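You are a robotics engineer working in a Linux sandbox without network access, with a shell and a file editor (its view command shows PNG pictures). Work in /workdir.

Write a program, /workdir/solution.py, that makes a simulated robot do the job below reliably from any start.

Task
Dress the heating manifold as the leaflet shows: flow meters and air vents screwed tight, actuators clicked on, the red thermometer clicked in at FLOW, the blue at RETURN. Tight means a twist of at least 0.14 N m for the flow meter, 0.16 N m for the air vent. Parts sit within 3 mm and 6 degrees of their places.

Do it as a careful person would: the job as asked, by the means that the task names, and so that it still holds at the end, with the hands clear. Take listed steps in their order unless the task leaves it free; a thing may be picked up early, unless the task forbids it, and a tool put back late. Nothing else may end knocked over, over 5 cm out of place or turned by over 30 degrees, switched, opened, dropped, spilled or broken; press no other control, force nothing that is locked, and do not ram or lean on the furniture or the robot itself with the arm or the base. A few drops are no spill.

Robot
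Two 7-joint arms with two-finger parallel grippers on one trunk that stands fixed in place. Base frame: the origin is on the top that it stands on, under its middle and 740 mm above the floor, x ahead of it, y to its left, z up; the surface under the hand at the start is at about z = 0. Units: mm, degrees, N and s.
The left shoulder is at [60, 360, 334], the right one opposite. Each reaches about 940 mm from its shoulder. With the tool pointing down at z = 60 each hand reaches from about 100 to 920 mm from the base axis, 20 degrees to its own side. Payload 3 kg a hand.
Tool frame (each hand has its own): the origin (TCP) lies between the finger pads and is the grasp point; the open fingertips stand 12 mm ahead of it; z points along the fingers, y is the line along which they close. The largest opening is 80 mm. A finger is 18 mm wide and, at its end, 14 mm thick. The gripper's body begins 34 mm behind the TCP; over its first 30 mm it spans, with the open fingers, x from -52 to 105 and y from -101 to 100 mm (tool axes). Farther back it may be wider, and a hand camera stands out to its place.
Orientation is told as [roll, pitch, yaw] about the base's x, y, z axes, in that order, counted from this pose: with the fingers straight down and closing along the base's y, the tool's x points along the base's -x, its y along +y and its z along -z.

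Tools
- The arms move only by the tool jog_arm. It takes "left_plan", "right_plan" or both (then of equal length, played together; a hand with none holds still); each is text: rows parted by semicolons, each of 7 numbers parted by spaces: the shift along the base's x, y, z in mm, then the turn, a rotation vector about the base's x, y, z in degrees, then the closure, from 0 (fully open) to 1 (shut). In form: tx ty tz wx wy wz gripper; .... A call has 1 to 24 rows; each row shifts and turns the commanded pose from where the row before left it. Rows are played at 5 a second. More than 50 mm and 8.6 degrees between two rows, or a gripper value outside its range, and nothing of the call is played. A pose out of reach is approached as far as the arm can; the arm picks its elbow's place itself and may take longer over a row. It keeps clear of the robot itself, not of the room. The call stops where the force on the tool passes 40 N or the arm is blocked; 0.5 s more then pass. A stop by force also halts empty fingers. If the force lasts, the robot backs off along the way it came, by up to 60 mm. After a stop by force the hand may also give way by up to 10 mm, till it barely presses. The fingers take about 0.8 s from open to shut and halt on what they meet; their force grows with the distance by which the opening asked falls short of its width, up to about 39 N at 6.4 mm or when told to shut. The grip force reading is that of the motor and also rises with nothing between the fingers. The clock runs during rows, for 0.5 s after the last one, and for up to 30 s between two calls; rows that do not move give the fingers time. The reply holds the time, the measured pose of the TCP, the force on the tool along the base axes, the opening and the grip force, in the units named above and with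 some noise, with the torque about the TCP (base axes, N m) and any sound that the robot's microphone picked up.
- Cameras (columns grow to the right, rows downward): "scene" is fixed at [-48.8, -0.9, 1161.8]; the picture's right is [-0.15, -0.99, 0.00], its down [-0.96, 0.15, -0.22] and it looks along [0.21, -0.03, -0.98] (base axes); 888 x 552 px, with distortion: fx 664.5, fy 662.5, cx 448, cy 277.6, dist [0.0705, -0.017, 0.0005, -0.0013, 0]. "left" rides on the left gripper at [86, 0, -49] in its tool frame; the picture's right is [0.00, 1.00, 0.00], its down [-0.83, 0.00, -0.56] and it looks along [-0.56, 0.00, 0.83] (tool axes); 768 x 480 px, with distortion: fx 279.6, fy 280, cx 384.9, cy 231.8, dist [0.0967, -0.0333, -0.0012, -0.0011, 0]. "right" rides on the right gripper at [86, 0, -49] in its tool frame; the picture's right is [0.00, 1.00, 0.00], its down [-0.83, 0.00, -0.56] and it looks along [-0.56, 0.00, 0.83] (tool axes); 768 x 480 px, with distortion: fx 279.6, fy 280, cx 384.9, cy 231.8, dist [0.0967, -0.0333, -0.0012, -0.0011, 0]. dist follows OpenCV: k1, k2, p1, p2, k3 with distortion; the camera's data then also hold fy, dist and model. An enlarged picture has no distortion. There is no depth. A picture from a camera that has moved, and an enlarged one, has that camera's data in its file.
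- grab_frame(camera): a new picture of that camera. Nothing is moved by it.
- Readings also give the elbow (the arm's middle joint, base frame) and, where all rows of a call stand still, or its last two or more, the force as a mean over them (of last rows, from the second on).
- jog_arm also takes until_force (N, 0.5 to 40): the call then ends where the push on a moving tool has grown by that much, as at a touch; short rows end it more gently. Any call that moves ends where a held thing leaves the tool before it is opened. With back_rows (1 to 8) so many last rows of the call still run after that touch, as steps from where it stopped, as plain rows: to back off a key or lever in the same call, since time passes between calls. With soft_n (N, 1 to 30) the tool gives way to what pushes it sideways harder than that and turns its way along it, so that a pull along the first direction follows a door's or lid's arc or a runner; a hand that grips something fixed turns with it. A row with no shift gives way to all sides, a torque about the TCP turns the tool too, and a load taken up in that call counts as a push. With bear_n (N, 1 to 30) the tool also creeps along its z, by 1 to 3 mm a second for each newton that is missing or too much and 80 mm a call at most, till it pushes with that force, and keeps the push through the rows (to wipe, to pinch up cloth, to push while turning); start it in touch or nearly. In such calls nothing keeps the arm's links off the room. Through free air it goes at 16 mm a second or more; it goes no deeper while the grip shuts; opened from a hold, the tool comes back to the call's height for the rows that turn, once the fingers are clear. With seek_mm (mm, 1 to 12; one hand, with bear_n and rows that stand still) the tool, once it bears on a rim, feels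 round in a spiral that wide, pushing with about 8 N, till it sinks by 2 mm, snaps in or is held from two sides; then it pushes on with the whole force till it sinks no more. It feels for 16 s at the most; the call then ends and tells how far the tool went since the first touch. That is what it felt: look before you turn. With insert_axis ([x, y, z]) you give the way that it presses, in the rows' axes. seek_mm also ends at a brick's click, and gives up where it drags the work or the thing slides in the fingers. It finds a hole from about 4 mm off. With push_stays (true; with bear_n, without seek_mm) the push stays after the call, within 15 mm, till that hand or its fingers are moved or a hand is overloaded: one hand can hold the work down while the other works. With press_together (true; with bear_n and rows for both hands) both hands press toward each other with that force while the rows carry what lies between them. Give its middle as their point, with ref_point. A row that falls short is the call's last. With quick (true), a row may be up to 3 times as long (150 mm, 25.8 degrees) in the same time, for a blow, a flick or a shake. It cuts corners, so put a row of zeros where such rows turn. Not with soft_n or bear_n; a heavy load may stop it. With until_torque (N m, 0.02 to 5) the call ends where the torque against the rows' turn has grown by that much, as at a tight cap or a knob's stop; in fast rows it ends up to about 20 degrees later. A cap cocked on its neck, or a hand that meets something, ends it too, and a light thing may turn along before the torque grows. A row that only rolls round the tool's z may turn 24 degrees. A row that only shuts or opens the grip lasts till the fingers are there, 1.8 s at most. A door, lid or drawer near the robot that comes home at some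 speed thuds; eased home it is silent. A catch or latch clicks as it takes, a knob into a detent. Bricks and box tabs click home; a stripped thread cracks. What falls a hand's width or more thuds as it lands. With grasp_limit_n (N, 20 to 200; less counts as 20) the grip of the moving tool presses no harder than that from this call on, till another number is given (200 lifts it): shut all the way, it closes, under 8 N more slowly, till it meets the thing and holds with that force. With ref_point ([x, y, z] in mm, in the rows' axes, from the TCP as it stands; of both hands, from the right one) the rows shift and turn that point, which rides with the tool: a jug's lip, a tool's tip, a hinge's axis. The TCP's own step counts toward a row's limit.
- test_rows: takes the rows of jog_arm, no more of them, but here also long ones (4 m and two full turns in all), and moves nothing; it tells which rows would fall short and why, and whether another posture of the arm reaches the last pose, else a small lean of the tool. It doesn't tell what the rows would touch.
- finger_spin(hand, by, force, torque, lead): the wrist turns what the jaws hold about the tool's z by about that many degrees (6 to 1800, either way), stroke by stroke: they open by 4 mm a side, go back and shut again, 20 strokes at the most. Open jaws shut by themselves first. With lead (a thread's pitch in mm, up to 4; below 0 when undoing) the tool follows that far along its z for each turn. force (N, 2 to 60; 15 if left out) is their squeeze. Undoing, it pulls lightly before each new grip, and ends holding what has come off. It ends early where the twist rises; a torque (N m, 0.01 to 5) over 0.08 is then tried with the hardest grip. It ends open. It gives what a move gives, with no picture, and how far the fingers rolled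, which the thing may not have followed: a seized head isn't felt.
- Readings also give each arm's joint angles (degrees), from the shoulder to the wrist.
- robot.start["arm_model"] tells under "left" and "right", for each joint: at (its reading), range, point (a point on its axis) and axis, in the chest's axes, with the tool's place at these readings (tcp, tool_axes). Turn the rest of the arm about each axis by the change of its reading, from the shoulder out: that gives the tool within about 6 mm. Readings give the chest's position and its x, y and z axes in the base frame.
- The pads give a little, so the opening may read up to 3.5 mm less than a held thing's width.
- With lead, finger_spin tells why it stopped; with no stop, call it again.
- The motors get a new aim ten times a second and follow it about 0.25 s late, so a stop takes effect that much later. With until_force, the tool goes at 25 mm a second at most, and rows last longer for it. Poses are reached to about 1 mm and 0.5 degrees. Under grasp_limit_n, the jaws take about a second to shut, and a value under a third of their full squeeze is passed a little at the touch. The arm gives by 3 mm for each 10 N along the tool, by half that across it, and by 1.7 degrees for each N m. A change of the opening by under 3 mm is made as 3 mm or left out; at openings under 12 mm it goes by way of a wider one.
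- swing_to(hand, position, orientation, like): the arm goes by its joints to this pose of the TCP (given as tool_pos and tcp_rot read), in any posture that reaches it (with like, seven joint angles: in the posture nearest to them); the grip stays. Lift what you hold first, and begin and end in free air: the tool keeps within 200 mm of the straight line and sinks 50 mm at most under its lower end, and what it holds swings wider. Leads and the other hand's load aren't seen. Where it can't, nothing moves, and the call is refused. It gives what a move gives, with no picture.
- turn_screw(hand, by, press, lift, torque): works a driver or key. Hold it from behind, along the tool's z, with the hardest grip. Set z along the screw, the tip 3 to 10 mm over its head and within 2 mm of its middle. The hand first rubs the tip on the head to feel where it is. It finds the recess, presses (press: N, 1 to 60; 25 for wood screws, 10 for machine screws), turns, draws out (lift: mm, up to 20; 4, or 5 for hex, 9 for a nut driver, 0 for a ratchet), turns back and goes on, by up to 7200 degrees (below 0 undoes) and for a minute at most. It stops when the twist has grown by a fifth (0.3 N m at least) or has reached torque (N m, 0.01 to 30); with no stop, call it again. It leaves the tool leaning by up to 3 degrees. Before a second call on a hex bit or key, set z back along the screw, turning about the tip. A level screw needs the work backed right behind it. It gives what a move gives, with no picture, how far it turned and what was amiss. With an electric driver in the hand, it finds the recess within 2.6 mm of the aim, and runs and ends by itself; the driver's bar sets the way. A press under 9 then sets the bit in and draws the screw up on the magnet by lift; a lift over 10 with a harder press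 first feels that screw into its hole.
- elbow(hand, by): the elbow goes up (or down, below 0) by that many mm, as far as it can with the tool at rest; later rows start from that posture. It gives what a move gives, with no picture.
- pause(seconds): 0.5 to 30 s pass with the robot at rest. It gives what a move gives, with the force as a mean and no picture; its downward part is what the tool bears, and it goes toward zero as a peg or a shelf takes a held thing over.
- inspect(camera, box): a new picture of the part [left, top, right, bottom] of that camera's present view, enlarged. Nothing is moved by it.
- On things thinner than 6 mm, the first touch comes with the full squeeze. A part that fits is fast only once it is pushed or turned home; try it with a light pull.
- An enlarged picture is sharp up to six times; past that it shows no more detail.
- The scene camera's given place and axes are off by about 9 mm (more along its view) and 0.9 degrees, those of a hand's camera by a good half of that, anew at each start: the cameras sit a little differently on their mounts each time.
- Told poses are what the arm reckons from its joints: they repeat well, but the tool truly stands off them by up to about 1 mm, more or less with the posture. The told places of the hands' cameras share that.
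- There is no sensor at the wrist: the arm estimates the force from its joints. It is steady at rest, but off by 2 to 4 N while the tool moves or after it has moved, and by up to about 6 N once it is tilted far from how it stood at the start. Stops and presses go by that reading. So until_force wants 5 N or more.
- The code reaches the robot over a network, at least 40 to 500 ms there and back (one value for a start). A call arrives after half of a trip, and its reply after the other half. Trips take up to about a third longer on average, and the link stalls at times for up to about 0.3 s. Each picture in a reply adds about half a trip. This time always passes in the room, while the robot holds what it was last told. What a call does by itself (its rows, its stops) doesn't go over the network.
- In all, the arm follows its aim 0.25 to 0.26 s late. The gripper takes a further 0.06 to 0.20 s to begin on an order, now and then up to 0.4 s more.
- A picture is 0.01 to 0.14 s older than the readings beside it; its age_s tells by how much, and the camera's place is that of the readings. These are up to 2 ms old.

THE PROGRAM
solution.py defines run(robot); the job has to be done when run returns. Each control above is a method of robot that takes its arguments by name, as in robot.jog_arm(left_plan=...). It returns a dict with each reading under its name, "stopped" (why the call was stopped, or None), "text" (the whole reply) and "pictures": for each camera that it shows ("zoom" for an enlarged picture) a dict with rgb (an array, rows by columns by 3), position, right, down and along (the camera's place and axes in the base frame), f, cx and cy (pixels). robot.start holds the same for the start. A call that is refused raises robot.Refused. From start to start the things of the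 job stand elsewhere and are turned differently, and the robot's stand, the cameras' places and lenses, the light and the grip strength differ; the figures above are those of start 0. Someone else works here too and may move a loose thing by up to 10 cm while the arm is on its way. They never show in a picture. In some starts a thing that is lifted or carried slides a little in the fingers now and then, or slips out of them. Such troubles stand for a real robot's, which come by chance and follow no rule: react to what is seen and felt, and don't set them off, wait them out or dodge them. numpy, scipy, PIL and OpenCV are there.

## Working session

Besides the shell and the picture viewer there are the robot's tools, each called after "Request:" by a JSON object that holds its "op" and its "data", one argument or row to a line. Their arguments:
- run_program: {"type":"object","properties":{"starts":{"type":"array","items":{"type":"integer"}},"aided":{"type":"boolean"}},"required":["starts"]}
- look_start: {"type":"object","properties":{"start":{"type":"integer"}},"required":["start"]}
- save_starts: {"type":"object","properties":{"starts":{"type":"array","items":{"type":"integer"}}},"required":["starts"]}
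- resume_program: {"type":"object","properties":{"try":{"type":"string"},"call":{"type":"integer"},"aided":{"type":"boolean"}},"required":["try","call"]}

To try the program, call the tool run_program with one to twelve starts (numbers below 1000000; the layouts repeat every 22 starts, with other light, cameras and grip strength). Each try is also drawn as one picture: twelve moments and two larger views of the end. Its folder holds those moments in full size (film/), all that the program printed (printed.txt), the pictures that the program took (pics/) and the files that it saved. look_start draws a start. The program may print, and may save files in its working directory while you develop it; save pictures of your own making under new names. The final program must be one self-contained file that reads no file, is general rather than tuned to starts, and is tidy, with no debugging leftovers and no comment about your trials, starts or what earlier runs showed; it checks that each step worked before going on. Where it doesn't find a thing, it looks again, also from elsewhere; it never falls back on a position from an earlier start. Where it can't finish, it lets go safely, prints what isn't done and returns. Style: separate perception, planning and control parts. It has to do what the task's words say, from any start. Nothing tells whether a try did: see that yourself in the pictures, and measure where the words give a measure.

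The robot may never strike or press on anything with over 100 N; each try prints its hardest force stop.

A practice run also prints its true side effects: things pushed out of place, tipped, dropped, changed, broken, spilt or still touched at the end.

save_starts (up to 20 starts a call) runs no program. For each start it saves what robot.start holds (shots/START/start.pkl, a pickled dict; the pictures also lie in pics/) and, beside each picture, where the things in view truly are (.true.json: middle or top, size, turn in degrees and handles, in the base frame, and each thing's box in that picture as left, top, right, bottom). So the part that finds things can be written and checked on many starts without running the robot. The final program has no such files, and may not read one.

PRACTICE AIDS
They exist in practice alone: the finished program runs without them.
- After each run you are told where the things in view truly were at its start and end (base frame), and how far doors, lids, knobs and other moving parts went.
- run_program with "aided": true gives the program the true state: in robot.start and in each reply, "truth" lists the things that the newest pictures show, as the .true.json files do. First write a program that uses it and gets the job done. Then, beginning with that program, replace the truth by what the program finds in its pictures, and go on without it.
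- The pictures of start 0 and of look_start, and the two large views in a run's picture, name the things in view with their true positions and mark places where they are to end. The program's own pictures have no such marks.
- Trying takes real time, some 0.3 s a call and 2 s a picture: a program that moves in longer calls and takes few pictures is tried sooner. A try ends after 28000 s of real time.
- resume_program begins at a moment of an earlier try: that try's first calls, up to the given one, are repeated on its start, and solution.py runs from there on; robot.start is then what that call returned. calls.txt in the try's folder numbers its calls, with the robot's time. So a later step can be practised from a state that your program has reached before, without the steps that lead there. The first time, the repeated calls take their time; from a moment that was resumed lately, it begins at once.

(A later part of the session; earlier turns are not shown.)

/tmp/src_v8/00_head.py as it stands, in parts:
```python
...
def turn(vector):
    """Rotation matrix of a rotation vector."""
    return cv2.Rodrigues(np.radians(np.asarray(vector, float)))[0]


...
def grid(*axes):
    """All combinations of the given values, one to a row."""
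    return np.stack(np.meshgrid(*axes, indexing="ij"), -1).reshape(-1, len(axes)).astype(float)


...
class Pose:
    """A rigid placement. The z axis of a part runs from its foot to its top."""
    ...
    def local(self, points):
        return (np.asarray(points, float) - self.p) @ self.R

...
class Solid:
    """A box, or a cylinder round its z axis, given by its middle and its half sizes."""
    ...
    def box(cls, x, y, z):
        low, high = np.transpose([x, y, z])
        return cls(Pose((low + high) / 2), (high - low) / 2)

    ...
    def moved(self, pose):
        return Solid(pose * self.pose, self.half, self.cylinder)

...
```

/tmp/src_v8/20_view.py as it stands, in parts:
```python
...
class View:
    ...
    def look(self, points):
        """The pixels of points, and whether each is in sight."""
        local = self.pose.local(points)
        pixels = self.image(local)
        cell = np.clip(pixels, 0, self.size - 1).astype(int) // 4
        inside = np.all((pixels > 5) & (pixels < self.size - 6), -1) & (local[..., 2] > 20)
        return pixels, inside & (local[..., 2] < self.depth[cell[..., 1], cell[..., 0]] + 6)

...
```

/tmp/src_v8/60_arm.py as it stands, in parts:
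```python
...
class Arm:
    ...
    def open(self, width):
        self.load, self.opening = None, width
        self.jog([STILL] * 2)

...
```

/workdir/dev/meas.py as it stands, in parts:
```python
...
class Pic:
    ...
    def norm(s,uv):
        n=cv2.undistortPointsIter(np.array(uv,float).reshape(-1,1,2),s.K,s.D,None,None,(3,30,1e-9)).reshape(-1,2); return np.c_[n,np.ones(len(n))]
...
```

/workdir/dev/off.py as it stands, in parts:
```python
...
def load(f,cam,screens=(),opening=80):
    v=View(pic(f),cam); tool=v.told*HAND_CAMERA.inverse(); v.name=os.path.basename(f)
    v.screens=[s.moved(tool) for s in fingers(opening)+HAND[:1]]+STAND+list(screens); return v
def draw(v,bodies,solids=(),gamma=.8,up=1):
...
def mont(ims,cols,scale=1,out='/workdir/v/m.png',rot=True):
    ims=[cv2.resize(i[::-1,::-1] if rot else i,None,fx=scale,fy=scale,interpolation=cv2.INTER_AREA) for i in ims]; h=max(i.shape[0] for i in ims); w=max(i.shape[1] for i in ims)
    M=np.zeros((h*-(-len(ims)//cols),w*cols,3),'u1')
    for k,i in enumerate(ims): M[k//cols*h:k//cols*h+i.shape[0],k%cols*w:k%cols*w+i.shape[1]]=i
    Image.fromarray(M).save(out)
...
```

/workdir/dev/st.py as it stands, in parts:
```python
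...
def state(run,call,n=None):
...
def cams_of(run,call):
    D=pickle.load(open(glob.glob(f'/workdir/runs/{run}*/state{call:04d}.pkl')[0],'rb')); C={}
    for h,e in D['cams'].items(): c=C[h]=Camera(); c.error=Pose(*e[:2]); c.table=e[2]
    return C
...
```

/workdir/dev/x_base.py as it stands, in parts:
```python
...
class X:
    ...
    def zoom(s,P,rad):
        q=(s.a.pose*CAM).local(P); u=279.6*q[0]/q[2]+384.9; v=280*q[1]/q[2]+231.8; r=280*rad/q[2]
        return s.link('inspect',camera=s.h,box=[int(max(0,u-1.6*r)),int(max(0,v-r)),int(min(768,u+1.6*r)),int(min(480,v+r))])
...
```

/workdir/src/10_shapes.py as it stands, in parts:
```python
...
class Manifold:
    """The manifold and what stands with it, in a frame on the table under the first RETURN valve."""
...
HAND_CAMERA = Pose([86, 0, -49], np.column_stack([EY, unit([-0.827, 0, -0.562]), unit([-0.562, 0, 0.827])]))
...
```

```bash
cd /workdir && cat src/45_world.py src/60_arm.py
```

```text
@dataclass(eq=False)
class Part:
    """A part lies loose, is perched on its seat without being home, or is seated. A jammed one would not screw down."""

    kind: Kind
    pose: Pose
    seated: bool = False
    perched: bool = False
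    jammed: bool = False

    @property
    def solids(self):
        return [solid.moved(self.pose) for solid in self.kind.solids]

    @property
    def middle(self):
        return self.kind.middle(self.pose)


HAND_POINTS = np.vstack([solid.surface(11) for solid in HAND])


@cache
def finger_points(opening):
    return np.vstack([solid.surface(7) for solid in fingers(opening)])


def hand_points(opening):
    return np.vstack([HAND_POINTS, finger_points(opening)])


def load_points(kind, pose):
    return pose(np.vstack([solid.surface(7) for solid in kind.solids]))


class Obstacles:
    """A set of solids, and how far points keep from them."""

    FAR = 60.0

    def __init__(self, solids):
        self.solids = solids
        self.p, self.R = (np.array([getattr(solid.pose, name) for solid in solids]) for name in "pR")
        self.half = np.array([solid.half for solid in solids])

    def gap(self, points, radii=0.0, far=FAR):
        """The least distance between the solids and balls round the points, up to far."""
        low, high = points.min(0), points.max(0)
        middle = np.einsum("ij,ijk->ik", (low + high) / 2 - self.p, self.R)
        outside = np.abs(middle) - self.half - (high - low) / 2 @ np.abs(self.R)
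        bounds, least = np.linalg.norm(np.maximum(outside, 0), axis=1) - np.max(radii), far
        for i in np.argsort(bounds):
            if bounds[i] >= least or least < 0:
                break
            least = min(least, np.min(self.solids[i].distance(points) - radii))
        return least


class World:
    """Everything that is known to be on the table, and where the arms are."""

    def __init__(self, chains):
        self.chains, self.joints = chains, {}
        self.manifold, self.leaflet, self.parts = None, None, []
        self.surveyed = False
        self.barred = {side: [] for side in HANDS}

    def furniture(self):
        if self.manifold is None:
            return list(STAND)
        leaflet = [solid.moved(self.leaflet) for solid in (Leaflet.SHEET, Leaflet.PROPS)] if self.leaflet else []
        return STAND + self.manifold.solids + leaflet

    def unknown(self):
        """Room that has to stay free until it has been looked at."""
        if self.surveyed:
            return []
        low = Solid.box((-200, 900), (-900, 900), (-50, 90))
        if self.manifold is None:
            return [low, Solid.box((590, 900), (-900, 900), (0, 280)), Solid.box((-200, 900), (-900, -520), (0, 2000))]
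        return [low, Leaflet.ANYWHERE.moved(self.manifold.pose * Leaflet.USUAL)]

    def parked(self, side):
        """A folded posture high above the arm's own base, with the hand's flat side toward the wall."""
        return np.array([-5.0 if side == "left" else 5.0, -45.0, 0.0, 100.0, 0.0, 55.0, -90.0])

    def arm_solids(self, side, margin, parked=False):
        """Rods round an arm's shoulder, its upper arm, its forearm and its hand."""
        tool, points, axes = self.chains[side].skeleton(self.parked(side) if parked else self.joints[side])
        shoulder, elbow, wrist = points[[0, 3, 4]]
        rods = ((shoulder - 80 * axes[1], shoulder + 80 * axes[1], 50), (shoulder, elbow, 70), (elbow, wrist, 62),
                (tool.at(-38), tool.at(-220), 97))
        return [Solid.rod(a - (32 + margin) * unit(b - a), b + (32 + margin) * unit(b - a), radius + margin)
                for a, b, radius in rods]

    def things(self, but=()):
        """The solids of all that stands on the table."""
        fittings = self.manifold.fittings if self.manifold else []
        return (self.furniture() + [Solid.rod(pose.p, pose.at(shape.height), shape.radius) for shape, pose in fittings]
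                + [solid for part in self.parts if part not in but for solid in part.solids])

    def obstacles(self, side, solids, parked=False):
        """What an arm and what its hand have to keep clear of, besides some solids."""
        return (Obstacles(solids + self.arm_solids(other(side), -10, parked) + [BEHIND]),
                Obstacles(solids + self.arm_solids(other(side), 18, parked) + KEEP_OUT))

    def headroom(self, kind, pose):
        """How far a part can be lifted before it comes near the back of the leaflet."""
        behind, aside, _ = self.leaflet.local(load_points(kind, pose)).T
        under = (behind > 8) & (np.abs(aside) < Leaflet.width / 2 + 3)
        return np.min(behind[under] / -self.leaflet.R[2, 0] - 20, initial=np.inf)

    def loose(self, kind):
        return [part for part in self.parts if part.kind is kind and not part.seated]

    def missing(self):
        """The kinds of which not all parts have been found."""
        return [kind for kind in KINDS if sum(part.kind is kind for part in self.parts) < kind.count]


def other(side):
    return HANDS[1 - HANDS.index(side)]


def arm_gap(chain, q, obstacles):
    """How far the elbow, the forearm and the wrist keep from the table, the robot's trunk and the obstacles."""
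    tool, points, axes = chain.skeleton(q)
    joint, axes, radii = ARM[:, 0], np.vstack([axes, tool.R[:, 1]]), ARM[:, 3]
    balls = points[joint] + ARM[:, 1:2] * axes[joint] + ARM[:, 2:3] * axes[joint + 1]
    forearm = points[3] + np.outer([0, 1 / 6, 1 / 3], points[4] - points[3])
    return min(obstacles.gap(balls, radii), *balls[:, 2] - radii, *TRUNK.distance(forearm) - [78, 78, 70])


class Router:
    """Finds ways for one arm through free air, as postures that are joined by straight lines in joint space."""

    GAP = 15.0

    def __init__(self, world, side, body, shunned=()):
        self.chain, self.body, self.shunned = world.chains[side], body, shunned
        self.for_arm, self.for_hand = world.obstacles(side, world.things() + world.unknown())

    def gap(self, q):
        if any(np.linalg.norm(q - posture) < 14 for posture in self.shunned):
            return -np.inf
        points = self.chain.forward(q)(self.body)
        return min(self.for_hand.gap(points), points[:, 2].min(), arm_gap(self.chain, q, self.for_arm))

    def _leg(self, a, b):
        """Postures along a straight leg, closer together where it passes near something; None if it is blocked."""
        count = int(np.abs(b - a).max() / 4) + 2
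        line = np.linspace(a, b, count)
        ends = [min(self.GAP, self.gap(q)) - 2 for q in (a, b)]
        stops, last, least = [], a, np.inf
        for i, q in enumerate(line[1:], 1):
            gap = self.gap(q)
            if gap < min(self.GAP, ends[0] + 2 * i, ends[1] + 2 * (count - 1 - i)):
                return None
            least = min(least, gap)
            if i == count - 1 or np.abs(q - last)[:6].max() > (60 if least >= Obstacles.FAR else 25):
                stops.append(q)
                last, least = q, np.inf
        return stops

    def _raised(self, q, height):
        """A posture like q with the tool at a height, and drawn in toward the arm's easy reach."""
        tool, shoulder = self.chain.forward(q), self.chain.shoulder
        out = (tool.p - shoulder) * [1, 1, 0]
        reach = np.linalg.norm(out)
        pull = unit(out) * (np.clip(reach, 400, 480) - reach) * ramp(height, 200, 320)
        return self.chain.solve(tool.shifted(pull + max(0.0, height - tool.p[2]) * UP), q)

    def _simple_ways(self, start, goal):
        ways = [[]]
        for height in (200, 280, 380):
            first, last = self._raised(start, height), self._raised(goal, height)
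            ways += [[first], [last], [first, last]]
        ways += [[*way[:1], self.chain.neutral, *way[1:]] for way in ways[::3]]
        return (way for way in ways if all(q is not None and self.gap(q) >= self.GAP for q in way))

    def _explored_ways(self, start, goal):
        """Grows a tree of free legs from either end until the two meet."""
        random, trees = np.random.default_rng(0), ([[start]], [[goal]])
        for i in range(600):
            own, far = trees[i % 2], trees[1 - i % 2]
            aim = random.choice([start, goal, self.chain.neutral]) + random.normal(0, [35, 25, 20, 25, 50, 35, 50])
            path = min(own, key=lambda path: np.linalg.norm(path[-1] - aim))
            q = np.clip(path[-1] + 40 * unit(aim - path[-1]), self.chain.low, self.chain.high)
            if self.gap(q) > self.GAP and self._leg(path[-1], q):
                own.append([*path, q])
                meeting = min(far, key=lambda path: np.linalg.norm(path[-1] - q))
                if self._leg(q, meeting[-1]):
                    way = [*path[1:], q, *meeting[:0:-1]]
                    yield way[::-1] if i % 2 else way

    def route(self, start, goal):
        for way in itertools.chain(self._simple_ways(start, goal), self._explored_ways(start, goal)):
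            stops = []
            for a, b in itertools.pairwise([start, *way, goal]):
                leg = self._leg(a, b)
                if leg is None:
                    break
                stops += leg
            else:
                return stops
        return None


def camera_over(target, distance, heading, lean):
    """The tool's pose with which its camera looks at a point, leaning from straight down toward a heading."""
    R = turn(heading * UP) @ turn((angle_between(HAND_CAMERA.axis, UP) - lean) * EY) @ TOOL_DOWN
    return Pose(target - R @ HAND_CAMERA.at(distance), R)


def vantages(world, side, target, distance, heading, lean, body):
    """Postures from which a hand camera sees a point, the nearest to the wanted view first."""
    router, found = Router(world, side, body), []
    for swing, tip, back in grid([0, 30, -30, 60, -60, 90, -90], [0, 12, 25], [1, 1.25]):
        tool = camera_over(target, distance * back, heading + swing, lean + tip)
        found.append((abs(swing) / 60 + tip / 20 + (back - 1) * 3, tool))
    for _, tool in sorted(found, key=lambda entry: entry[0]):
        q = router.chain.solve(tool)
        if q is None or router.chain.awkwardness(q) > 1 or router.gap(q) < 35:
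            continue
        if min(solid.first_hit(tool(HAND_CAMERA.p), (target - tool(HAND_CAMERA.p))[None])[0]
               for solid in world.furniture()) > 0.9:
            yield q


# ======================================================================================
# Control
# ======================================================================================

STILL = np.zeros(6)


class Trouble(Exception):
    """A step did not go as planned."""


class OutOfReach(Trouble):
    """An arm cannot get to where it was sent."""


@dataclass
class Load:
    """What a gripper holds: the part, its pose in the tool's frame and its width between the fingers."""

    part: Part
    held: Pose
    width: float


class Link:
    """Passes calls to the robot, and keeps its newest readings and what it has heard."""

    def __init__(self, robot):
        self.robot = robot
        self.readings, self.heard = dict(robot.start), ""

    def __call__(self, name, **arguments):
        try:
            reply = getattr(self.robot, name)(**arguments)
        except self.robot.Refused as refusal:
            raise Trouble(f"{name} was refused: {refusal}") from None
        if "time" in reply:
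            self.readings = reply
            self.heard += "".join(line for line in reply["text"].splitlines() if line.startswith("heard"))
        return reply


class Arm:
    """One arm with its gripper and its camera. Its aim is the pose that it was last told to hold."""

    def __init__(self, link, side):
        self.link, self.side, self.camera = link, side, Camera()
        start = link.robot.start
        chest = Pose(start["chest position"], np.transpose(start["chest axes"]))
        self.chain = Chain(start["arm_model"][side], chest)
        self.aim, self.opening = self.pose, self.width
        self.load, self.manifold = None, None

    def _read(self, name):
        return np.array(self.link.readings[f"{self.side}_{name}"], float)

    @property
    def pose(self):
        R = Rotation.from_euler("xyz", self._read("tcp_rot"), degrees=True).as_matrix()
        return Pose(self._read("tool_pos"), R @ TOOL_DOWN)

    @property
    def joints(self):
        return self._read("joint angles")

    @property
    def width(self):
        return float(self._read("grip_width"))

    @property
    def twist(self):
        """The torque with which the tool turns a screw in."""
        return float(-self._read("torque") @ self.aim.axis)

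    def _plan(self, rows):
        closure = np.clip(1 - self.opening / 80, 0, 1)
        return {f"{self.side}_plan": ";".join(" ".join(f"{value:.3f}" for value in (*row, closure)) for row in rows)}

    def jog(self, rows, **options):
        reply = self.link("jog_arm", **self._plan(rows), **options)
        for row in rows:
            self.aim = Pose(self.aim.p + row[:3], turn(row[3:]) @ self.aim.R)
        if reply["stopped"] or "bear_n" in options or not self.pose.is_near(self.aim, 4, 3):
            self.aim = self.pose
        self._check_load()
        return reply

    def line(self, target, step=30.0, **options):
        """Moves straight toward a pose."""
        offset = self.aim.offset_to(target)
        count = int(max(np.linalg.norm(offset[:3]) / step, np.linalg.norm(offset[3:]) / 8)) + 1
        return self.jog([offset / count] * min(count, 23) + [STILL], **options)

    def settle(self, target):
        """Moves straight through free air to a pose, as exactly as the arm can."""
        self.line(target)
        if not self.pose.is_near(target, 1.3, 1):
            self.aim = self.pose
            self.line(target)
        if not self.pose.is_near(target, 2, 1.5):
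            raise OutOfReach(f"the {self.side} arm does not get to its place")

    def roll(self, angle):
        """Turns the tool about its own axis, the way that tightens a screw if the angle is positive."""
        count = int(abs(angle) / 15) + 1
        self.jog([np.r_[0, 0, 0, self.aim.axis * angle / count]] * count + [STILL])

    def wrench(self, angle):
        """Rolls the way that tightens a screw, and creeps to a halt so that the twist stays on."""
        self.jog([np.r_[0, 0, 0, self.aim.axis * step] for step in [(angle - 6) / 3] * 3 + [1.0] * 6])

    def make_room_to_roll(self, wanted, angles=(0.0,)):
        """Rolls by one of some angles, or as nearly as leaves the wrist room; returns how far it can then roll either way."""
        room = []
        for way, to_limit in ((-1, self.chain.high[6] - self.joints[6]), (1, self.joints[6] - self.chain.low[6])):
            text = self.link("test_rows", **self._plan([np.r_[0, 0, 0, self.aim.axis * way * 8]] * 24))["text"]
            short = re.search(r"fall short: row (\d+)", text)
            room.append(min(to_limit, 8 * (int(short[1]) - 1.5) if short else 192))
        half = min(wanted, sum(room) / 2)
        allowed = np.clip(angles, half - room[0], room[1] - half)
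        self.roll(allowed[np.argmin(np.abs(allowed - angles) + np.abs(allowed) / 20)])
        return half

    def push(self, force, rows=8, **options):
        """Bears straight down with a force."""
        self.jog([STILL] * rows, bear_n=force, insert_axis=[0, 0, -1], **options)

    def spin(self, angle, **options):
        """Turns a screw by strokes, as far as the wrist has room; tells whether something put a stop to it."""
        reply = self.link("finger_spin", hand=self.side, by=round(angle), **options)
        self.aim, self.opening = self.pose, self.width
        if "no room to roll" in reply["text"]:
            self.open(self.width + 10)
            raise OutOfReach(f"the {self.side} wrist has no room to roll")
        return "stopped: " in reply["text"]

    def swing(self, q, halvings=3):
        """Goes to a posture by the joints. A swing that is refused is made in halves, and a short one by rows."""
        target = self.chain.forward(q)
        rpy = Rotation.from_matrix(target.R @ TOOL_DOWN.T).as_euler("xyz", degrees=True)
        try:
            reply = self.link("swing_to", hand=self.side, position=target.p.round(2).tolist(),
                              orientation=rpy.round(3).tolist(), like=np.round(q, 1).tolist())
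            self.aim = target if self.pose.is_near(target, 4, 3) and not reply["stopped"] else self.pose
        except Trouble:
            if halvings and np.abs(q - self.joints).max() > 12:
                self.swing((self.joints + q) / 2, halvings - 1)
                self.swing(q, halvings - 1)
            elif self.pose.is_near(target, 150, 30):
                self.line(target)
        self._check_load()
        if not self.pose.is_near(target, 10, 5):
            raise OutOfReach(f"the {self.side} arm stopped on its way")

    def _check_load(self):
        if self.load and self.width < self.load.width / 2:
            name, self.load = self.load.part.kind.name, None
            raise Trouble(f"the {name} slipped out of the fingers")

    def grip(self, force=200):
        self.opening = 0.0
        self.jog([STILL] * 2, grasp_limit_n=force)

    def open(self, width):
        self.load, self.opening = None, width
        self.jog([STILL] * 2)

    def set_down(self):
        """Lowers the load onto whatever is below it, and lets go."""
        high = self.aim
        self.line(high.shifted(-high.p[2] * UP), until_force=8)
        self.open(min(80.0, self.width + 12))
        self.line(high)

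    def _view(self, picture, screens):
        return View(picture, self.camera, [solid.moved(self.pose) for solid in fingers(self.width)] + screens)

    def picture(self, screens):
        return self._view(self.link("grab_frame", camera=self.side)["pictures"][self.side], screens)

    def close_up(self, point, radius, screens):
        """An enlarged picture of a ball round a point."""
        lens = self._view(self.link.robot.start["pictures"][self.side], [])
        local = (self.pose * HAND_CAMERA * self.camera.error).local(point)
        half = np.minimum(lens.focal[0] * radius / max(local[2], 20) * np.array([1.6, 1]), lens.size / 2)
        middle = np.clip(lens.image(local), half, lens.size - half)
        box = np.round(np.r_[middle - half, middle + half]).astype(int).tolist()
        return self._view(self.link("inspect", camera=self.side, box=box)["pictures"]["zoom"], screens)
```

```bash
cd /workdir && cat src/70_crew.py src/40_chain.py; cat /tmp/a.py
```

```text
class Crew:
    """The two arms in their world: moving through free air and looking about."""

    SURVEY = {"left": ((235, 330, 18), (-30, 330, 3), (-50, 120, 3), (170, 110, 3)),
              "right": ((235, -480, 18), (-20, -480, 3), (-50, -230, 3), (200, -240, 12))}

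    def __init__(self, robot):
        self.link = Link(robot)
        self.arms = {side: Arm(self.link, side) for side in HANDS}
        self.world = World({side: arm.chain for side, arm in self.arms.items()})
        self.doubted, self.swings = [], itertools.cycle((45, -45, 0))

    def note_postures(self):
        self.world.joints = {side: arm.joints for side, arm in self.arms.items()}

    def body(self, arm):
        hand = hand_points(round(arm.width))
        return np.vstack([hand, load_points(arm.load.part.kind, arm.load.held)]) if arm.load else hand

    def travel(self, arm, goal):
        """Goes to a posture through free air. Where the way is blocked, it turns back and takes another."""
        shunned = []
        while len(shunned) < 3:
            self.note_postures()
            stops = Router(self.world, arm.side, self.body(arm), shunned).route(arm.joints, goal)
            if stops is None:
                break
            try:
                for q in stops:
                    behind = arm.joints
                    arm.swing(q)
                return
            except OutOfReach:
                blocked = arm.joints
            if np.abs(blocked - behind).max() > 3:
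                with suppress(OutOfReach):
                    arm.swing(behind)
            if np.abs(blocked - goal).max() < 12:
                break
            shunned.append(blocked + 15 * unit(q - blocked))
        raise OutOfReach(f"the {arm.side} arm finds no free way")

    def park(self, arm):
        goal = self.world.parked(arm.side)
        if np.abs(arm.joints - goal).max() > 8:
            self.travel(arm, goal)

    def screens(self, arm):
        """What may hide things from a hand camera, besides the parts."""
        self.note_postures()
        return self.world.furniture() + self.world.arm_solids(other(arm.side), 18)

    def face(self, arm, target, distance, heading, lean):
        """Brings a hand camera to look at a point; tells whether it got there."""
        self.note_postures()
        options = vantages(self.world, arm.side, target, distance, heading, lean, self.body(arm))
        for q in itertools.islice(options, 3):
            try:
                self.travel(arm, q)
            except Trouble:
                continue
            arm.jog([STILL])
            return True
        return False

    def take_turn(self, arm):
        """Gives the table to one arm."""
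        self.park(self.arms[other(arm.side)])

    def _sweep(self, arm, heading=0):
        """Wide pictures of this arm's half of the table."""
        self.take_turn(arm)
        return [arm.picture(self.screens(arm)) for x, y, lean in self.SURVEY[arm.side]
                if self.face(arm, self.world.manifold.pose([x, y, 0]), 330, heading, lean)]

    def _circle(self, arm, offset=0):
        """Wide and enlarged pictures of the manifold from three sides."""
        wide, close = [], []
        middle, way = self.world.manifold.pose(Manifold.MIDDLE), 1 if arm.side == "right" else -1
        for heading, radius in ((0, 125), (90, 160), (170, 125)):
            if self.face(arm, middle, 250, way * (heading + offset), 24):
                wide.append(arm.picture(self.screens(arm)))
                close.append(arm.close_up(middle, radius, self.screens(arm)))
        return wide, close

    def _spot_manifold(self):
        """Finds the manifold roughly: in the scene camera, with the arms out of the way if need be, else by hand."""
        scene = View(self.link.robot.start["pictures"]["scene"], Camera())
        learn_table(scene.camera, [scene])
        if manifold := find_manifold([scene]):
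            return manifold
        for arm in self.arms.values():
            self.park(arm)
        if manifold := find_manifold([View(self.link("grab_frame", camera="scene")["pictures"]["scene"], scene.camera)]):
            return manifold
        for arm in self.arms.values():
            self.take_turn(arm)
            if self.face(arm, np.array([350.0, 0, 0]), 450, 0, 20):
                view = arm.picture(self.screens(arm))
                learn_table(arm.camera, [view])
                if manifold := find_manifold([view]):
                    return manifold
        raise Trouble("the manifold is nowhere to be seen")

    def _calibrate(self, arm, wide, close, rough):
        """Calibrates a hand camera; while the result does not match the pictures, more are added from other sides."""
        arm.manifold = calibrate(arm.camera, wide + close, rough)
        for offset in (35, -35):
            if outline_match(close, arm.manifold) >= 0.7:
                break
            self.take_turn(arm)
            for views, more in zip((wide, close), self._circle(arm, offset)):
                views += more
            arm.manifold = calibrate(arm.camera, wide + close, arm.manifold)

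    def survey(self):
        """Finds the manifold, the leaflet and the parts, and calibrates both hand cameras on the manifold."""
        world, wide, close = self.world, {}, {}
        world.manifold = self._spot_manifold()
        for side, arm in self.arms.items():
            sweep, (circle, close[side]) = self._sweep(arm), self._circle(arm)
            wide[side] = sweep + circle
            learn_table(arm.camera, wide[side])
        rough = find_manifold(sum(wide.values(), [])) or world.manifold
        for side, arm in self.arms.items():
            self._calibrate(arm, wide[side], close[side], rough)
        left, right = (arm.manifold.pose for arm in self.arms.values())
        world.manifold = Manifold(flat_pose(*(left.p + right.p)[:2] / 2, heading_of(left.R[:, 0] + right.R[:, 0])))
        world.leaflet = find_leaflet(sum(wide.values(), []), world.manifold)
        world.surveyed = True
        self._recount([view.behind(world.furniture()) for side in HANDS for view in wide[side] + close[side]])

    def _recount(self, views, middle=None, reach=(385, 730)):
        """Forgets the loose parts that the pictures show to be gone, and notes those that were missing."""
        world = self.world
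        middle = world.manifold.pose([75, 52, 0]) if middle is None else middle
        world.parts = [part for part in world.parts if part.seated or not is_gone(views, part.kind, part.pose)]
        for _, kind, pose in find_parts(views, world.manifold, world.missing(), middle, reach, world.things()):
            doubts = sum(part.kind is kind and np.linalg.norm(part.middle - kind.middle(pose)) < 8
                         for part in self.doubted)
            if kind in world.missing() and doubts < 2:
                world.parts.append(Part(kind, pose))

    def doubt(self, part):
        """A close look did not show a part where it was thought to be."""
        self.world.parts.remove(part)
        self.doubted.append(Part(part.kind, part.pose))

    def search_near(self, first, point):
        """Looks from two sides at the table round a point; if need be from farther off, or with the other arm."""
        point = np.r_[point[:2], 0]
        for arm, distance in itertools.product((first, self.arms[other(first.side)]), (260, 400)):
            self.take_turn(arm)
            heading = heading_of(point - arm.chain.shoulder)
            if views := [arm.picture(self.screens(arm)) for swing in (-45, 45)
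                         if self.face(arm, point, distance, heading + swing, 12)]:
                self._recount(views, point, (170, 170))
                return

    def search_everywhere(self):
        """Looks over the whole table, from other sides each time."""
        swing = next(self.swings)
        self._recount([view for arm in self.arms.values()
                       for view in self._sweep(arm, swing) + self._circle(arm, swing)[0]])


# ======================================================================================
# Planning
# ======================================================================================


class Chain:
    """Kinematics of one arm. The first three axes meet in the shoulder, the fifth and sixth in the wrist."""

    MARGIN = 4.0
    EASE = np.array([20, 20, 20, 8, 20, 15, 20])

    def __init__(self, model, chest):
        self.zero = np.array(model["at"], float)
        self.low, self.high = np.array(model["range"], float).T + [[self.MARGIN], [-self.MARGIN]]
        self.points = chest(model["point"])
        self.axes = unit(np.array(model["axis"]) @ chest.R.T)
        self.tool = chest * Pose(model["tcp"], Rotation.from_matrix(np.transpose(model["tool_axes"])).as_matrix())
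        self.shoulder = self.points[0]
        self.neutral = np.array([10.0, -25.0, 0.0, 135.0, 0.0, 80.0, 0.0])

    def skeleton(self, q):
        """The tool's pose, and each joint's point and axis. The arms are mirror images, and so are these axes."""
        R, shift, points, axes = np.eye(3), np.zeros(3), np.empty((7, 3)), np.empty((7, 3))
        for i, change in enumerate(q - self.zero):
            points[i], axes[i] = R @ self.points[i] + shift, R @ self.axes[i]
            R = R @ turn(self.axes[i] * change)
            shift = points[i] - R @ self.points[i]
        return Pose(shift, R) * self.tool, points, axes * np.sign(self.axes[0] @ UP)

    def forward(self, q):
        return self.skeleton(q)[0]

    def _pair(self, i, a, b, branch):
        """Turns of joints i and i + 1 that together take a to b."""
        u, v = self.axes[i], self.axes[i + 1]
        rest = np.sum(a * a, -1) - (b @ u) ** 2 - (a @ v) ** 2
        between = np.outer(b @ u, u) + np.outer(a @ v, v) + np.outer(branch * np.sqrt(rest), np.cross(u, v))
        return angle_about(u, between, b), angle_about(v, a, between)

    def _postures(self, target, rolls):
        """All postures that reach a pose of the tool with the last joint at one of the given angles."""
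        shoulder, elbow, wrist, flange = self.points[[0, 3, 4, 6]]
        roll, hand_branch, arm_branch = grid(rolls, [1, -1], [1, -1]).T
        change = np.zeros((7, len(roll)))
        change[6] = roll - self.zero[6]
        motion = target * self.tool.inverse()
        R = motion.R @ turns(self.axes[6], -change[6])
        upper, lower, reach = shoulder - elbow, wrist - elbow, shoulder - motion(flange) - R @ (wrist - flange)
        with np.errstate(invalid="ignore"):
            cosine = (upper @ upper + lower @ lower - np.sum(reach * reach, 1)) / 2
            opening = np.degrees(np.arccos(cosine / np.linalg.norm(upper) / np.linalg.norm(lower)))
            change[3] = angle_about(self.axes[3], lower, upper) - opening
            unbend = turns(self.axes[3], -change[3])
            change[4:6] = self._pair(4, np.einsum("nij,ni->nj", R, reach), unbend @ upper - lower, hand_branch)
            R = R @ turns(self.axes[5], -change[5]) @ turns(self.axes[4], -change[4]) @ unbend
            change[0:2] = self._pair(0, np.tile(self.axes[2], (len(R), 1)), R @ self.axes[2], arm_branch)
            twist = turns(self.axes[1], -change[1]) @ turns(self.axes[0], -change[0]) @ R
            change[2] = angle_about(self.axes[2], self.axes[1], twist @ self.axes[1])
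            middle = (self.low + self.high) / 2
            q = (self.zero + change.T - middle + 180) % 360 - 180 + middle
            return q[np.all((q >= self.low) & (q <= self.high), 1)]

    def awkwardness(self, q):
        """Grows with the elbow's swing to the side and its nearness to the trunk, with the wrist's twist
        and with the nearness of a joint's limit."""
        first, second, third = map(turns, self.axes[:3], np.atleast_2d(q - self.zero).T)
        elbow = self.shoulder + first @ second @ third @ (self.points[3] - self.shoulder)
        crowded = ramp(TRUNK.distance(elbow), 110, 50).reshape(q.shape[:-1])
        tight = ramp(np.minimum(q - self.low, self.high - q), self.EASE, 0)
        swing = np.abs(q[..., 2]) * ramp(np.abs(q[..., 1]), -1, 10)
        return swing / 60 + 2 * crowded + np.abs(q[..., 4]) / 200 + np.sum(tight ** 2, -1)

    def solve(self, target, near=None):
        """The easiest posture for a pose of the tool, or the one nearest to a given posture; None if out of reach."""
        rolls = np.arange(self.low[6], self.high[6], 3) if near is None else near[6] + span(45, 3)
        for _ in range(2):
            found = self._postures(target, rolls)
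            if not len(found):
                return None
            q = found[np.argmin(self.awkwardness(found) if near is None else np.sum((found - near) ** 2, 1))]
            rolls = q[6] + span(3, 0.125)
        return q


exec(open('/workdir/dev/st.py').read())
w,A=state('055_start92',92); C=cams_of('055_start92',92)
D=pickle.load(open('/workdir/runs/055_start92/state0092.pkl','rb')); M=Manifold(Pose(*D['cams']['right'][3:]))
T=Pose([206,-379.2,53.5],[[ 0.82,0.471,-0.324],[0.291,-0.831,-0.474],[-0.492,0.295,-0.819]])
fs=sorted(glob.glob(f'/workdir/runs/056*/pics/*zoom.png'),key=lambda f:int(os.path.basename(f).split('_')[0]))[-4:]
ims=[]
for f in fs:
    v=load(f,C['right']); v.screens=[]; im=draw(v,M.fittings,[*[Solid.box((b-16,b+16),(-238,101),(35,66.5)).moved(M.pose) for b in (0,90)],M.BOARD.moved(M.pose),Solid.box((-13, 13), (-13, 13), (-25, 2)).moved(T*HAND_CAMERA*C["left"].error)],up=2); u=v.look(np.array([[290,-305,65.]]))[0][0]*2
    x,y=np.clip(u-[380,240],0,[1536-760,960-480]).astype(int); ims.append(im[y:y+480,x:x+760])
mont(ims,2)
```

```bash
cd /workdir && export OMP_NUM_THREADS=1 OPENBLAS_NUM_THREADS=1 && cat dev/st.py | head -60; cat dev/t_look.py; cat > /tmp/a.py <<'E'
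exec(open('/workdir/dev/st.py').read())
w,A=state('055_start92',92); C=cams_of('055_start92',92)
D=pickle.load(open('/workdir/runs/055_start92/state0092.pkl','rb')); M=Manifold(Pose(*D['cams']['right'][3:]))
T=Pose([206,-379.2,53.5],[[ 0.82,0.471,-0.324],[0.291,-0.831,-0.474],[-0.492,0.295,-0.819]])
fs=sorted(glob.glob(f'/workdir/runs/056*/pics/*zoom.png'),key=lambda f:int(os.path.basename(f).split('_')[0]))[-4:]
ims=[]
for f in fs:
    v=load(f,C['right']); v.screens=[]; im=draw(v,[],[Solid.box((-13, 13), (-13, 13), (-25, 2)).moved(T*HAND_CAMERA)],up=3); u=v.look(T(HAND_CAMERA.p)[None])[0][0]*3
    x,y=np.clip(u-[380,280],0,[768*3-760,480*3-560]).astype(int); ims.append(im[y:y+560,x:x+760])
mont(ims,2)
E
python3 /tmp/a.py
```

```text
exec(open('/workdir/dev/off.py').read())
KN={k.name:k for k in KINDS}
def state(run,call,n=None):
    f=glob.glob(f'/workdir/runs/{run}*/state{call:04d}.pkl')[0] if call else sorted(glob.glob(f'/workdir/runs/{run}*/world.pkl'))[0]
    D=pickle.load(open(f,'rb')); s=start(int(run.split('start')[1])%22)
    w=World({h:Chain(s['arm_model'][h],Pose(s['chest position'],np.transpose(s['chest axes']))) for h in HANDS})
    w.manifold=Manifold(Pose(*D['manifold'])); w.leaflet=Pose(*D['leaflet']); w.surveyed=True; w.joints={h:w.parked(h) for h in HANDS}
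    w.parts=[Part(KN[n],Pose(p,Q),s,x) for (n,p,Q),s,x in zip(D['parts'],D['seated'],D['perched'])]
    A=Agenda(w)
    for s,i in zip(A.seats,D.get('seats',[])): s.part=None if i is None else w.parts[i]
    return w,A
def cams_of(run,call):
    D=pickle.load(open(glob.glob(f'/workdir/runs/{run}*/state{call:04d}.pkl')[0],'rb')); C={}
    for h,e in D['cams'].items(): c=C[h]=Camera(); c.error=Pose(*e[:2]); c.table=e[2]
    return C
def view_of(run,call,cam,w,opening=60):
    f=[f for f in glob.glob(f'/workdir/runs/{run}*/pics/*.png') if int(os.path.basename(f).split('_')[0])==call][0]
    return load(f,cam,w.furniture(),opening)
def view_of(run,call,cam,w,opening=60):
    d=glob.glob(f'/workdir/runs/{run}*')[0]
    calls=[int(l.split()[0]) for l in open(d+'/calls.txt') if l.split() and l.split()[-1] in('inspect','grab_frame')]
    fs=sorted((f for f in glob.glob(d+'/pics/*.png') if '/000_' not in f),key=lambda f:int(os.path.basename(f).split('_')[0]))
    return load(fs[calls.index(call)],cam,w.furniture(),opening)
def survey_views(run):
    """the calibrated pictures of a logged run's survey"""
    w,A=state(run,0); d=glob.glob(f'/workdir/runs/{run}*')[0]; D=pickle.load(open(d+'/world.pkl','rb')); C={}
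    for h,e in D['cams'].items(): c=C[h]=Camera(); c.error=Pose(*e[:2]); c.table=e[2]
    last=int(re.search(r'\[(\d+)\] RECOUNT',open(d+'/log.txt').read())[1])
    n=sum(1 for l in open(d+'/calls.txt') if l.split() and l.split()[-1] in('inspect','grab_frame') and int(l.split()[0])<=last)
    fs=sorted((f for f in glob.glob(d+'/pics/*.png') if '/000_' not in f),key=lambda f:int(os.path.basename(f).split('_')[0]))[:n]
    W=[load(f,C[f[:-4].split('_')[-1]],w.manifold.solids) for f in fs if f[:-4].split('_')[-1] in C]
    return w,W
def searches(run):
    """(call, world, views, middle, reach) of each recount after the survey of a logged run"""
    d=glob.glob(f'/workdir/runs/{run}*')[0]; L=open(d+'/log.txt').read().split('\n'); w0,W=survey_views(run); lf=find_leaflet(W,w0.manifold)
    calls=[(int(l.split()[0]),l.split()[-1]) for l in open(d+'/calls.txt') if l.split() and l.split()[-1] in('inspect','grab_frame')]
    fs=sorted((f for f in glob.glob(d+'/pics/*.png') if '/000_' not in f),key=lambda f:int(os.path.basename(f).split('_')[0]))
    wid={}; now={'l':80,'r':80}; rec=[]
    for l in L:
        m=re.match(r'\[(\d+)\] [ *] \w+ ([lr]) .* w ([\d.]+) q7',l)
        if m: now=dict(now); now[m[2]]=float(m[3]); wid[int(m[1])]=now
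        if 'RECOUNT' in l: rec.append(int(l[1:l.index(']')]))
    states=sorted(int(f[-8:-4]) for f in glob.glob(d+'/state*.pkl'))
    for lo,hi in zip(rec,rec[1:]):
        st=max([s for s in states if s<hi] or [0]); w,_=state(run,st); w.leaflet=lf; C=cams_of(run,states[0]); V=[]
        for f,(c,k) in zip(fs,calls):
            if lo<c<=hi and k=='grab_frame' and (sd:=f[:-4].split('_')[-1]) in C: V.append(load(f,C[sd],w.furniture(),wid[max(x for x in wid if x<c)][sd[0]]))
        yield hi,w,V
def run(robot):
    c,seats=resumed(robot); R=json.load(open('/workdir/dev/resume.json')); a=c.arms[R['eye']]; l=c.arms[other(R['eye'])]; w=c.world
    np.set_printoptions(precision=3); print(l.pose.p,l.pose.R,l.joints); tgt=np.array(R['target'],float); done=[]
    for h in range(0,360,20):
      for d,lean in ((330,70),(420,70),(330,55),(420,55),(520,65)):
        tool=camera_over(tgt,d,h,lean); c.note_postures(); Ro=Router(w,a.side,c.body(a)); q=Ro.chain.solve(tool)
        if q is None or Ro.gap(q)<15 or Ro.chain.awkwardness(q)>1.5 or any(abs(h-x)<35 for x in done): continue
        try: c.travel(a,q)
        except Trouble as t: print(t); continue
        a.jog([STILL]); robot.inspect(camera=a.side,box=[234,130,534,330]); done.append(h); print(h,d,lean); break
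```

View /workdir/v/m.png

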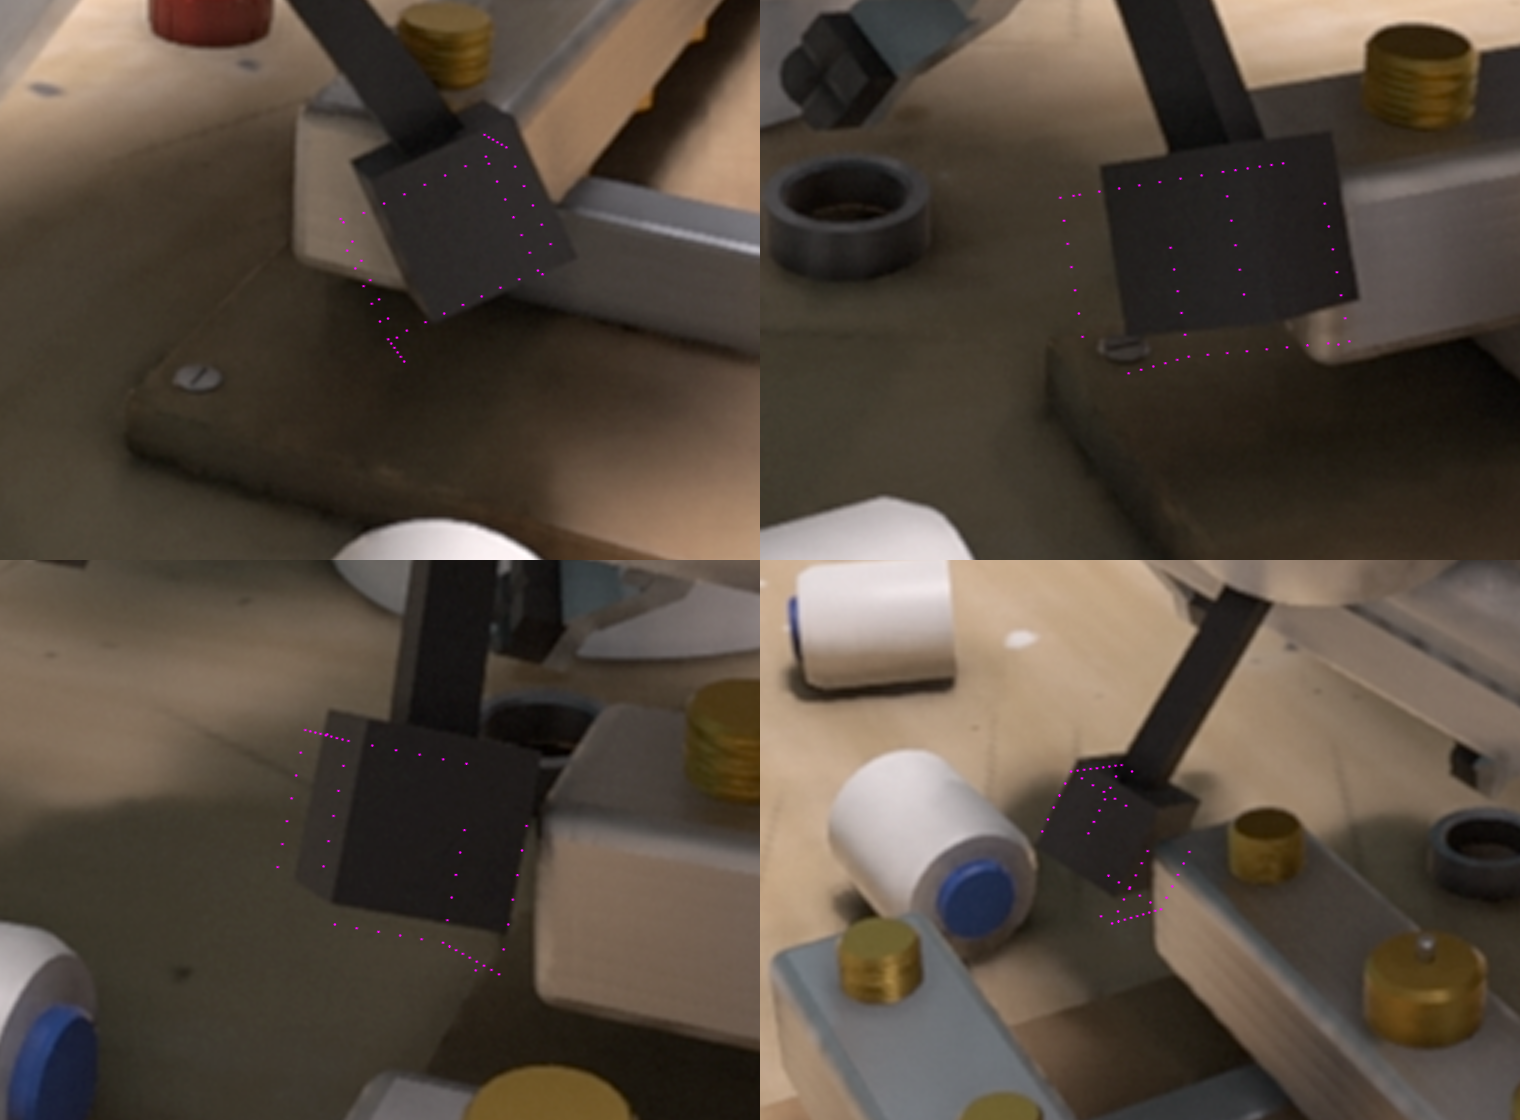

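```bash
cd /workdir && export OMP_NUM_THREADS=1 OPENBLAS_NUM_THREADS=1 && cat > /tmp/a.py <<'E'
exec(open('/workdir/dev/st.py').read())
w,A=state('055_start92',92); C=cams_of('055_start92',92)
T=Pose([206,-379.2,53.5],[[ 0.82,0.471,-0.324],[0.291,-0.831,-0.474],[-0.492,0.295,-0.819]])
fs=sorted(glob.glob(f'/workdir/runs/056*/pics/*zoom.png'),key=lambda f:int(os.path.basename(f).split('_')[0]))[-4:]
pts=[[(352,160),(484,100),(513,115),(577,258),(436,322),(413,293),(370,183)],
[(1101,167),(1331,131),(1358,298),(1277,318),(1127,335),(1253,150)],
[(329,710),(365,716),(541,752),(508,932),(333,902),(297,878)],
[(1079,760),(1199,801),(1125,897),(1041,847),(1160,813)]]
V=[];P=[]
for i,f in enumerate(fs):
    v=load(f,C['right']); v.screens=[]; u=v.look(T(HAND_CAMERA.p)[None])[0][0]*3
    x,y=np.clip(u-[380,280],0,[768*3-760,480*3-560]).astype(int)
    V.append(v); P.append((np.array(pts[i],float)-[760*(i%2),560*(i//2)]+[x,y])/3)
def corners(x): return (T*HAND_CAMERA*Pose(x[:3],turn(x[6:9])))(grid([-1,1],[-1,1],[-1,1])*x[3:6])
def res(x):
    r=[]
    for v,p in zip(V,P):
        u=v.look(corners(x))[0]; d=p[:,None]-u[None]; j=np.argmin(np.linalg.norm(d,axis=2),1); r.append(d[np.arange(len(p)),j].ravel())
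    return np.r_[np.concatenate(r),x[6:]*0.3]
for z in (-12,-18):
    s=least_squares(res,[0,0,z,13,13,13,0,0,0],loss='soft_l1'); print(s.x.round(1),np.abs(s.fun).mean())
print(T.local(corners(s.x)).round(0))
E
python3 /tmp/a.py
```

```text
[  7.1  -3.2   5.7  18.1  12.2  13.6   4.  -33.9   2.7] 3.4248197205349724
[  2.8  -6.6 -12.6  15.9  12.7  23.   -4.9  -1.9   0.1] 7.67137916583559
[[123. -12. -66.]
 [ 94. -14. -30.]
 [103. -12. -82.]
 [ 74. -14. -46.]
 [122.  19. -65.]
 [ 94.  18. -30.]
 [103.  19. -81.]
 [ 74.  18. -46.]]
```

```bash
cd /workdir && export OMP_NUM_THREADS=1 OPENBLAS_NUM_THREADS=1 && cat >> /tmp/a.py <<'E'
rng=np.random.default_rng(0); out=[]
def corners(x): return (T*Pose(x[:3],turn(x[6:9])))(grid([-1,1],[-1,1],[-1,1])*x[3:6])
def res(x):
    r=[]
    for v,p in zip(V,P):
        u=v.look(corners(x))[0]; d=p[:,None]-u[None]; j=np.argmin(np.linalg.norm(d,axis=2),1); r.append(d[np.arange(len(p)),j].ravel())
    return np.r_[np.concatenate(r),x[[6,8]]*0.3]
for i in range(80):
    x0=np.r_[np.array([95,0,-60])+rng.normal(0,5,3),13,13,13,0,rng.uniform(-45,45),0]
    s=least_squares(res,x0,loss='soft_l1'); out.append((s.cost,s.x))
out.sort(key=lambda e:e[0])
for c,x in out[:4]: print(round(c,1),x.round(1))
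print(T.local(corners(out[0][1])).round(0))
E
python3 /tmp/a.py | tail -12
```

```text
55.6 [ 80.9  -0.  -31.8  12.7  12.6  12.5  -1.9 -34.1  -1.1]
55.6 [ 80.9  -0.  -31.8  12.7  12.6  12.5  -1.9 -34.1  -1.1]
55.6 [ 80.9  -0.  -31.8  12.7  12.6  12.5  -1.9 -34.1  -1.1]
55.6 [ 80.9  -0.  -31.8  12.7  12.6  12.5  -1.9 -34.1  -1.1]
[[ 77. -13. -49.]
 [ 63. -12. -28.]
 [ 78.  12. -50.]
 [ 64.  13. -29.]
 [ 98. -13. -35.]
 [ 84. -12. -14.]
 [ 99.  12. -35.]
 [ 85.  13. -15.]]
```

```bash
cd /workdir && export OMP_NUM_THREADS=1 OPENBLAS_NUM_THREADS=1 && grep -n "def draw" -A16 dev/off.py; grep -n "def mont" -A8 dev/off.py; cat >> /tmp/a.py <<'E'
ims=[]
for v,p in zip(V,P):
    im=draw(v,[],[Solid.box((-13, 13), (-13, 13), (-25, 2)).moved(T*HAND_CAMERA)],up=3); im=np.ascontiguousarray(im); print(im.shape)
    for q in p*3: cv2.circle(im,tuple(int(a) for a in q),4,(0,255,0),-1)
    for q in v.look(corners(out[0][1]))[0]*3: cv2.circle(im,tuple(int(a) for a in q),4,(255,0,0),-1)
    u=v.look(T(HAND_CAMERA.p)[None])[0][0]*3;  cv2.circle(im,tuple(int(a) for a in u),6,(255,255,0),-1)
    x,y=np.clip(u-[380,280],0,[768*3-760,480*3-560]).astype(int); ims.append(im[y:y+560,x:x+760])
mont(ims,2)
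E
python3 /tmp/a.py | tail -4
```

```text
11:def draw(v,bodies,solids=(),gamma=.8,up=1):
12-    im=(255*(v.rgb/255.)**gamma).astype('u1'); im=cv2.resize(im,None,fx=up,fy=up,interpolation=cv2.INTER_CUBIC)
13-    def dots(P,col):
14-        px,seen=v.look(P)
15-        for u in (px[seen]+.5)*up-.5: cv2.circle(im,(int(u[0]*16),int(u[1]*16)),10,col,-1,cv2.LINE_AA,4)
16-    for shape,pose in bodies: dots(shape.edges(pose,v.pose.p,max(1,3/up/v.scale(pose.p)))[0],(0,255,0))
17-    for s in solids:
18-        P=s.surface(4); L=np.abs(s.pose.local(P))/s.half
19-        dots(P[(((L>.999).sum(1)>=2) if not s.cylinder else (L[:,2]>.999)&(np.hypot(L[:,0],L[:,1])>.99))&(P[:,2]>-1)],(255,0,255))
20-    return im
21-def mont(ims,cols,scale=1,out='/workdir/v/m.png',rot=True):
22-    ims=[cv2.resize(i[::-1,::-1] if rot else i,None,fx=scale,fy=scale,interpolation=cv2.INTER_AREA) for i in ims]; h=max(i.shape[0] for i in ims); w=max(i.shape[1] for i in ims)
23-    M=np.zeros((h*-(-len(ims)//cols),w*cols,3),'u1')
24-    for k,i in enumerate(ims): M[k//cols*h:k//cols*h+i.shape[0],k%cols*w:k%cols*w+i.shape[1]]=i
25-    Image.fromarray(M).save(out)
26-def start(n): return pickle.load(open(f'/workdir/shots/{n}/start.pkl','rb'))
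27-class Fake:
21:def mont(ims,cols,scale=1,out='/workdir/v/m.png',rot=True):
22-    ims=[cv2.resize(i[::-1,::-1] if rot else i,None,fx=scale,fy=scale,interpolation=cv2.INTER_AREA) for i in ims]; h=max(i.shape[0] for i in ims); w=max(i.shape[1] for i in ims)
23-    M=np.zeros((h*-(-len(ims)//cols),w*cols,3),'u1')
24-    for k,i in enumerate(ims): M[k//cols*h:k//cols*h+i.shape[0],k%cols*w:k%cols*w+i.shape[1]]=i
25-    Image.fromarray(M).save(out)
26-def start(n): return pickle.load(open(f'/workdir/shots/{n}/start.pkl','rb'))
27-class Fake:
28-    """kinematic stand-in for the robot"""
29-    class Refused(Exception): pass
(1440, 2304, 3)
(1440, 2304, 3)
(1440, 2304, 3)
(1440, 2304, 3)
```

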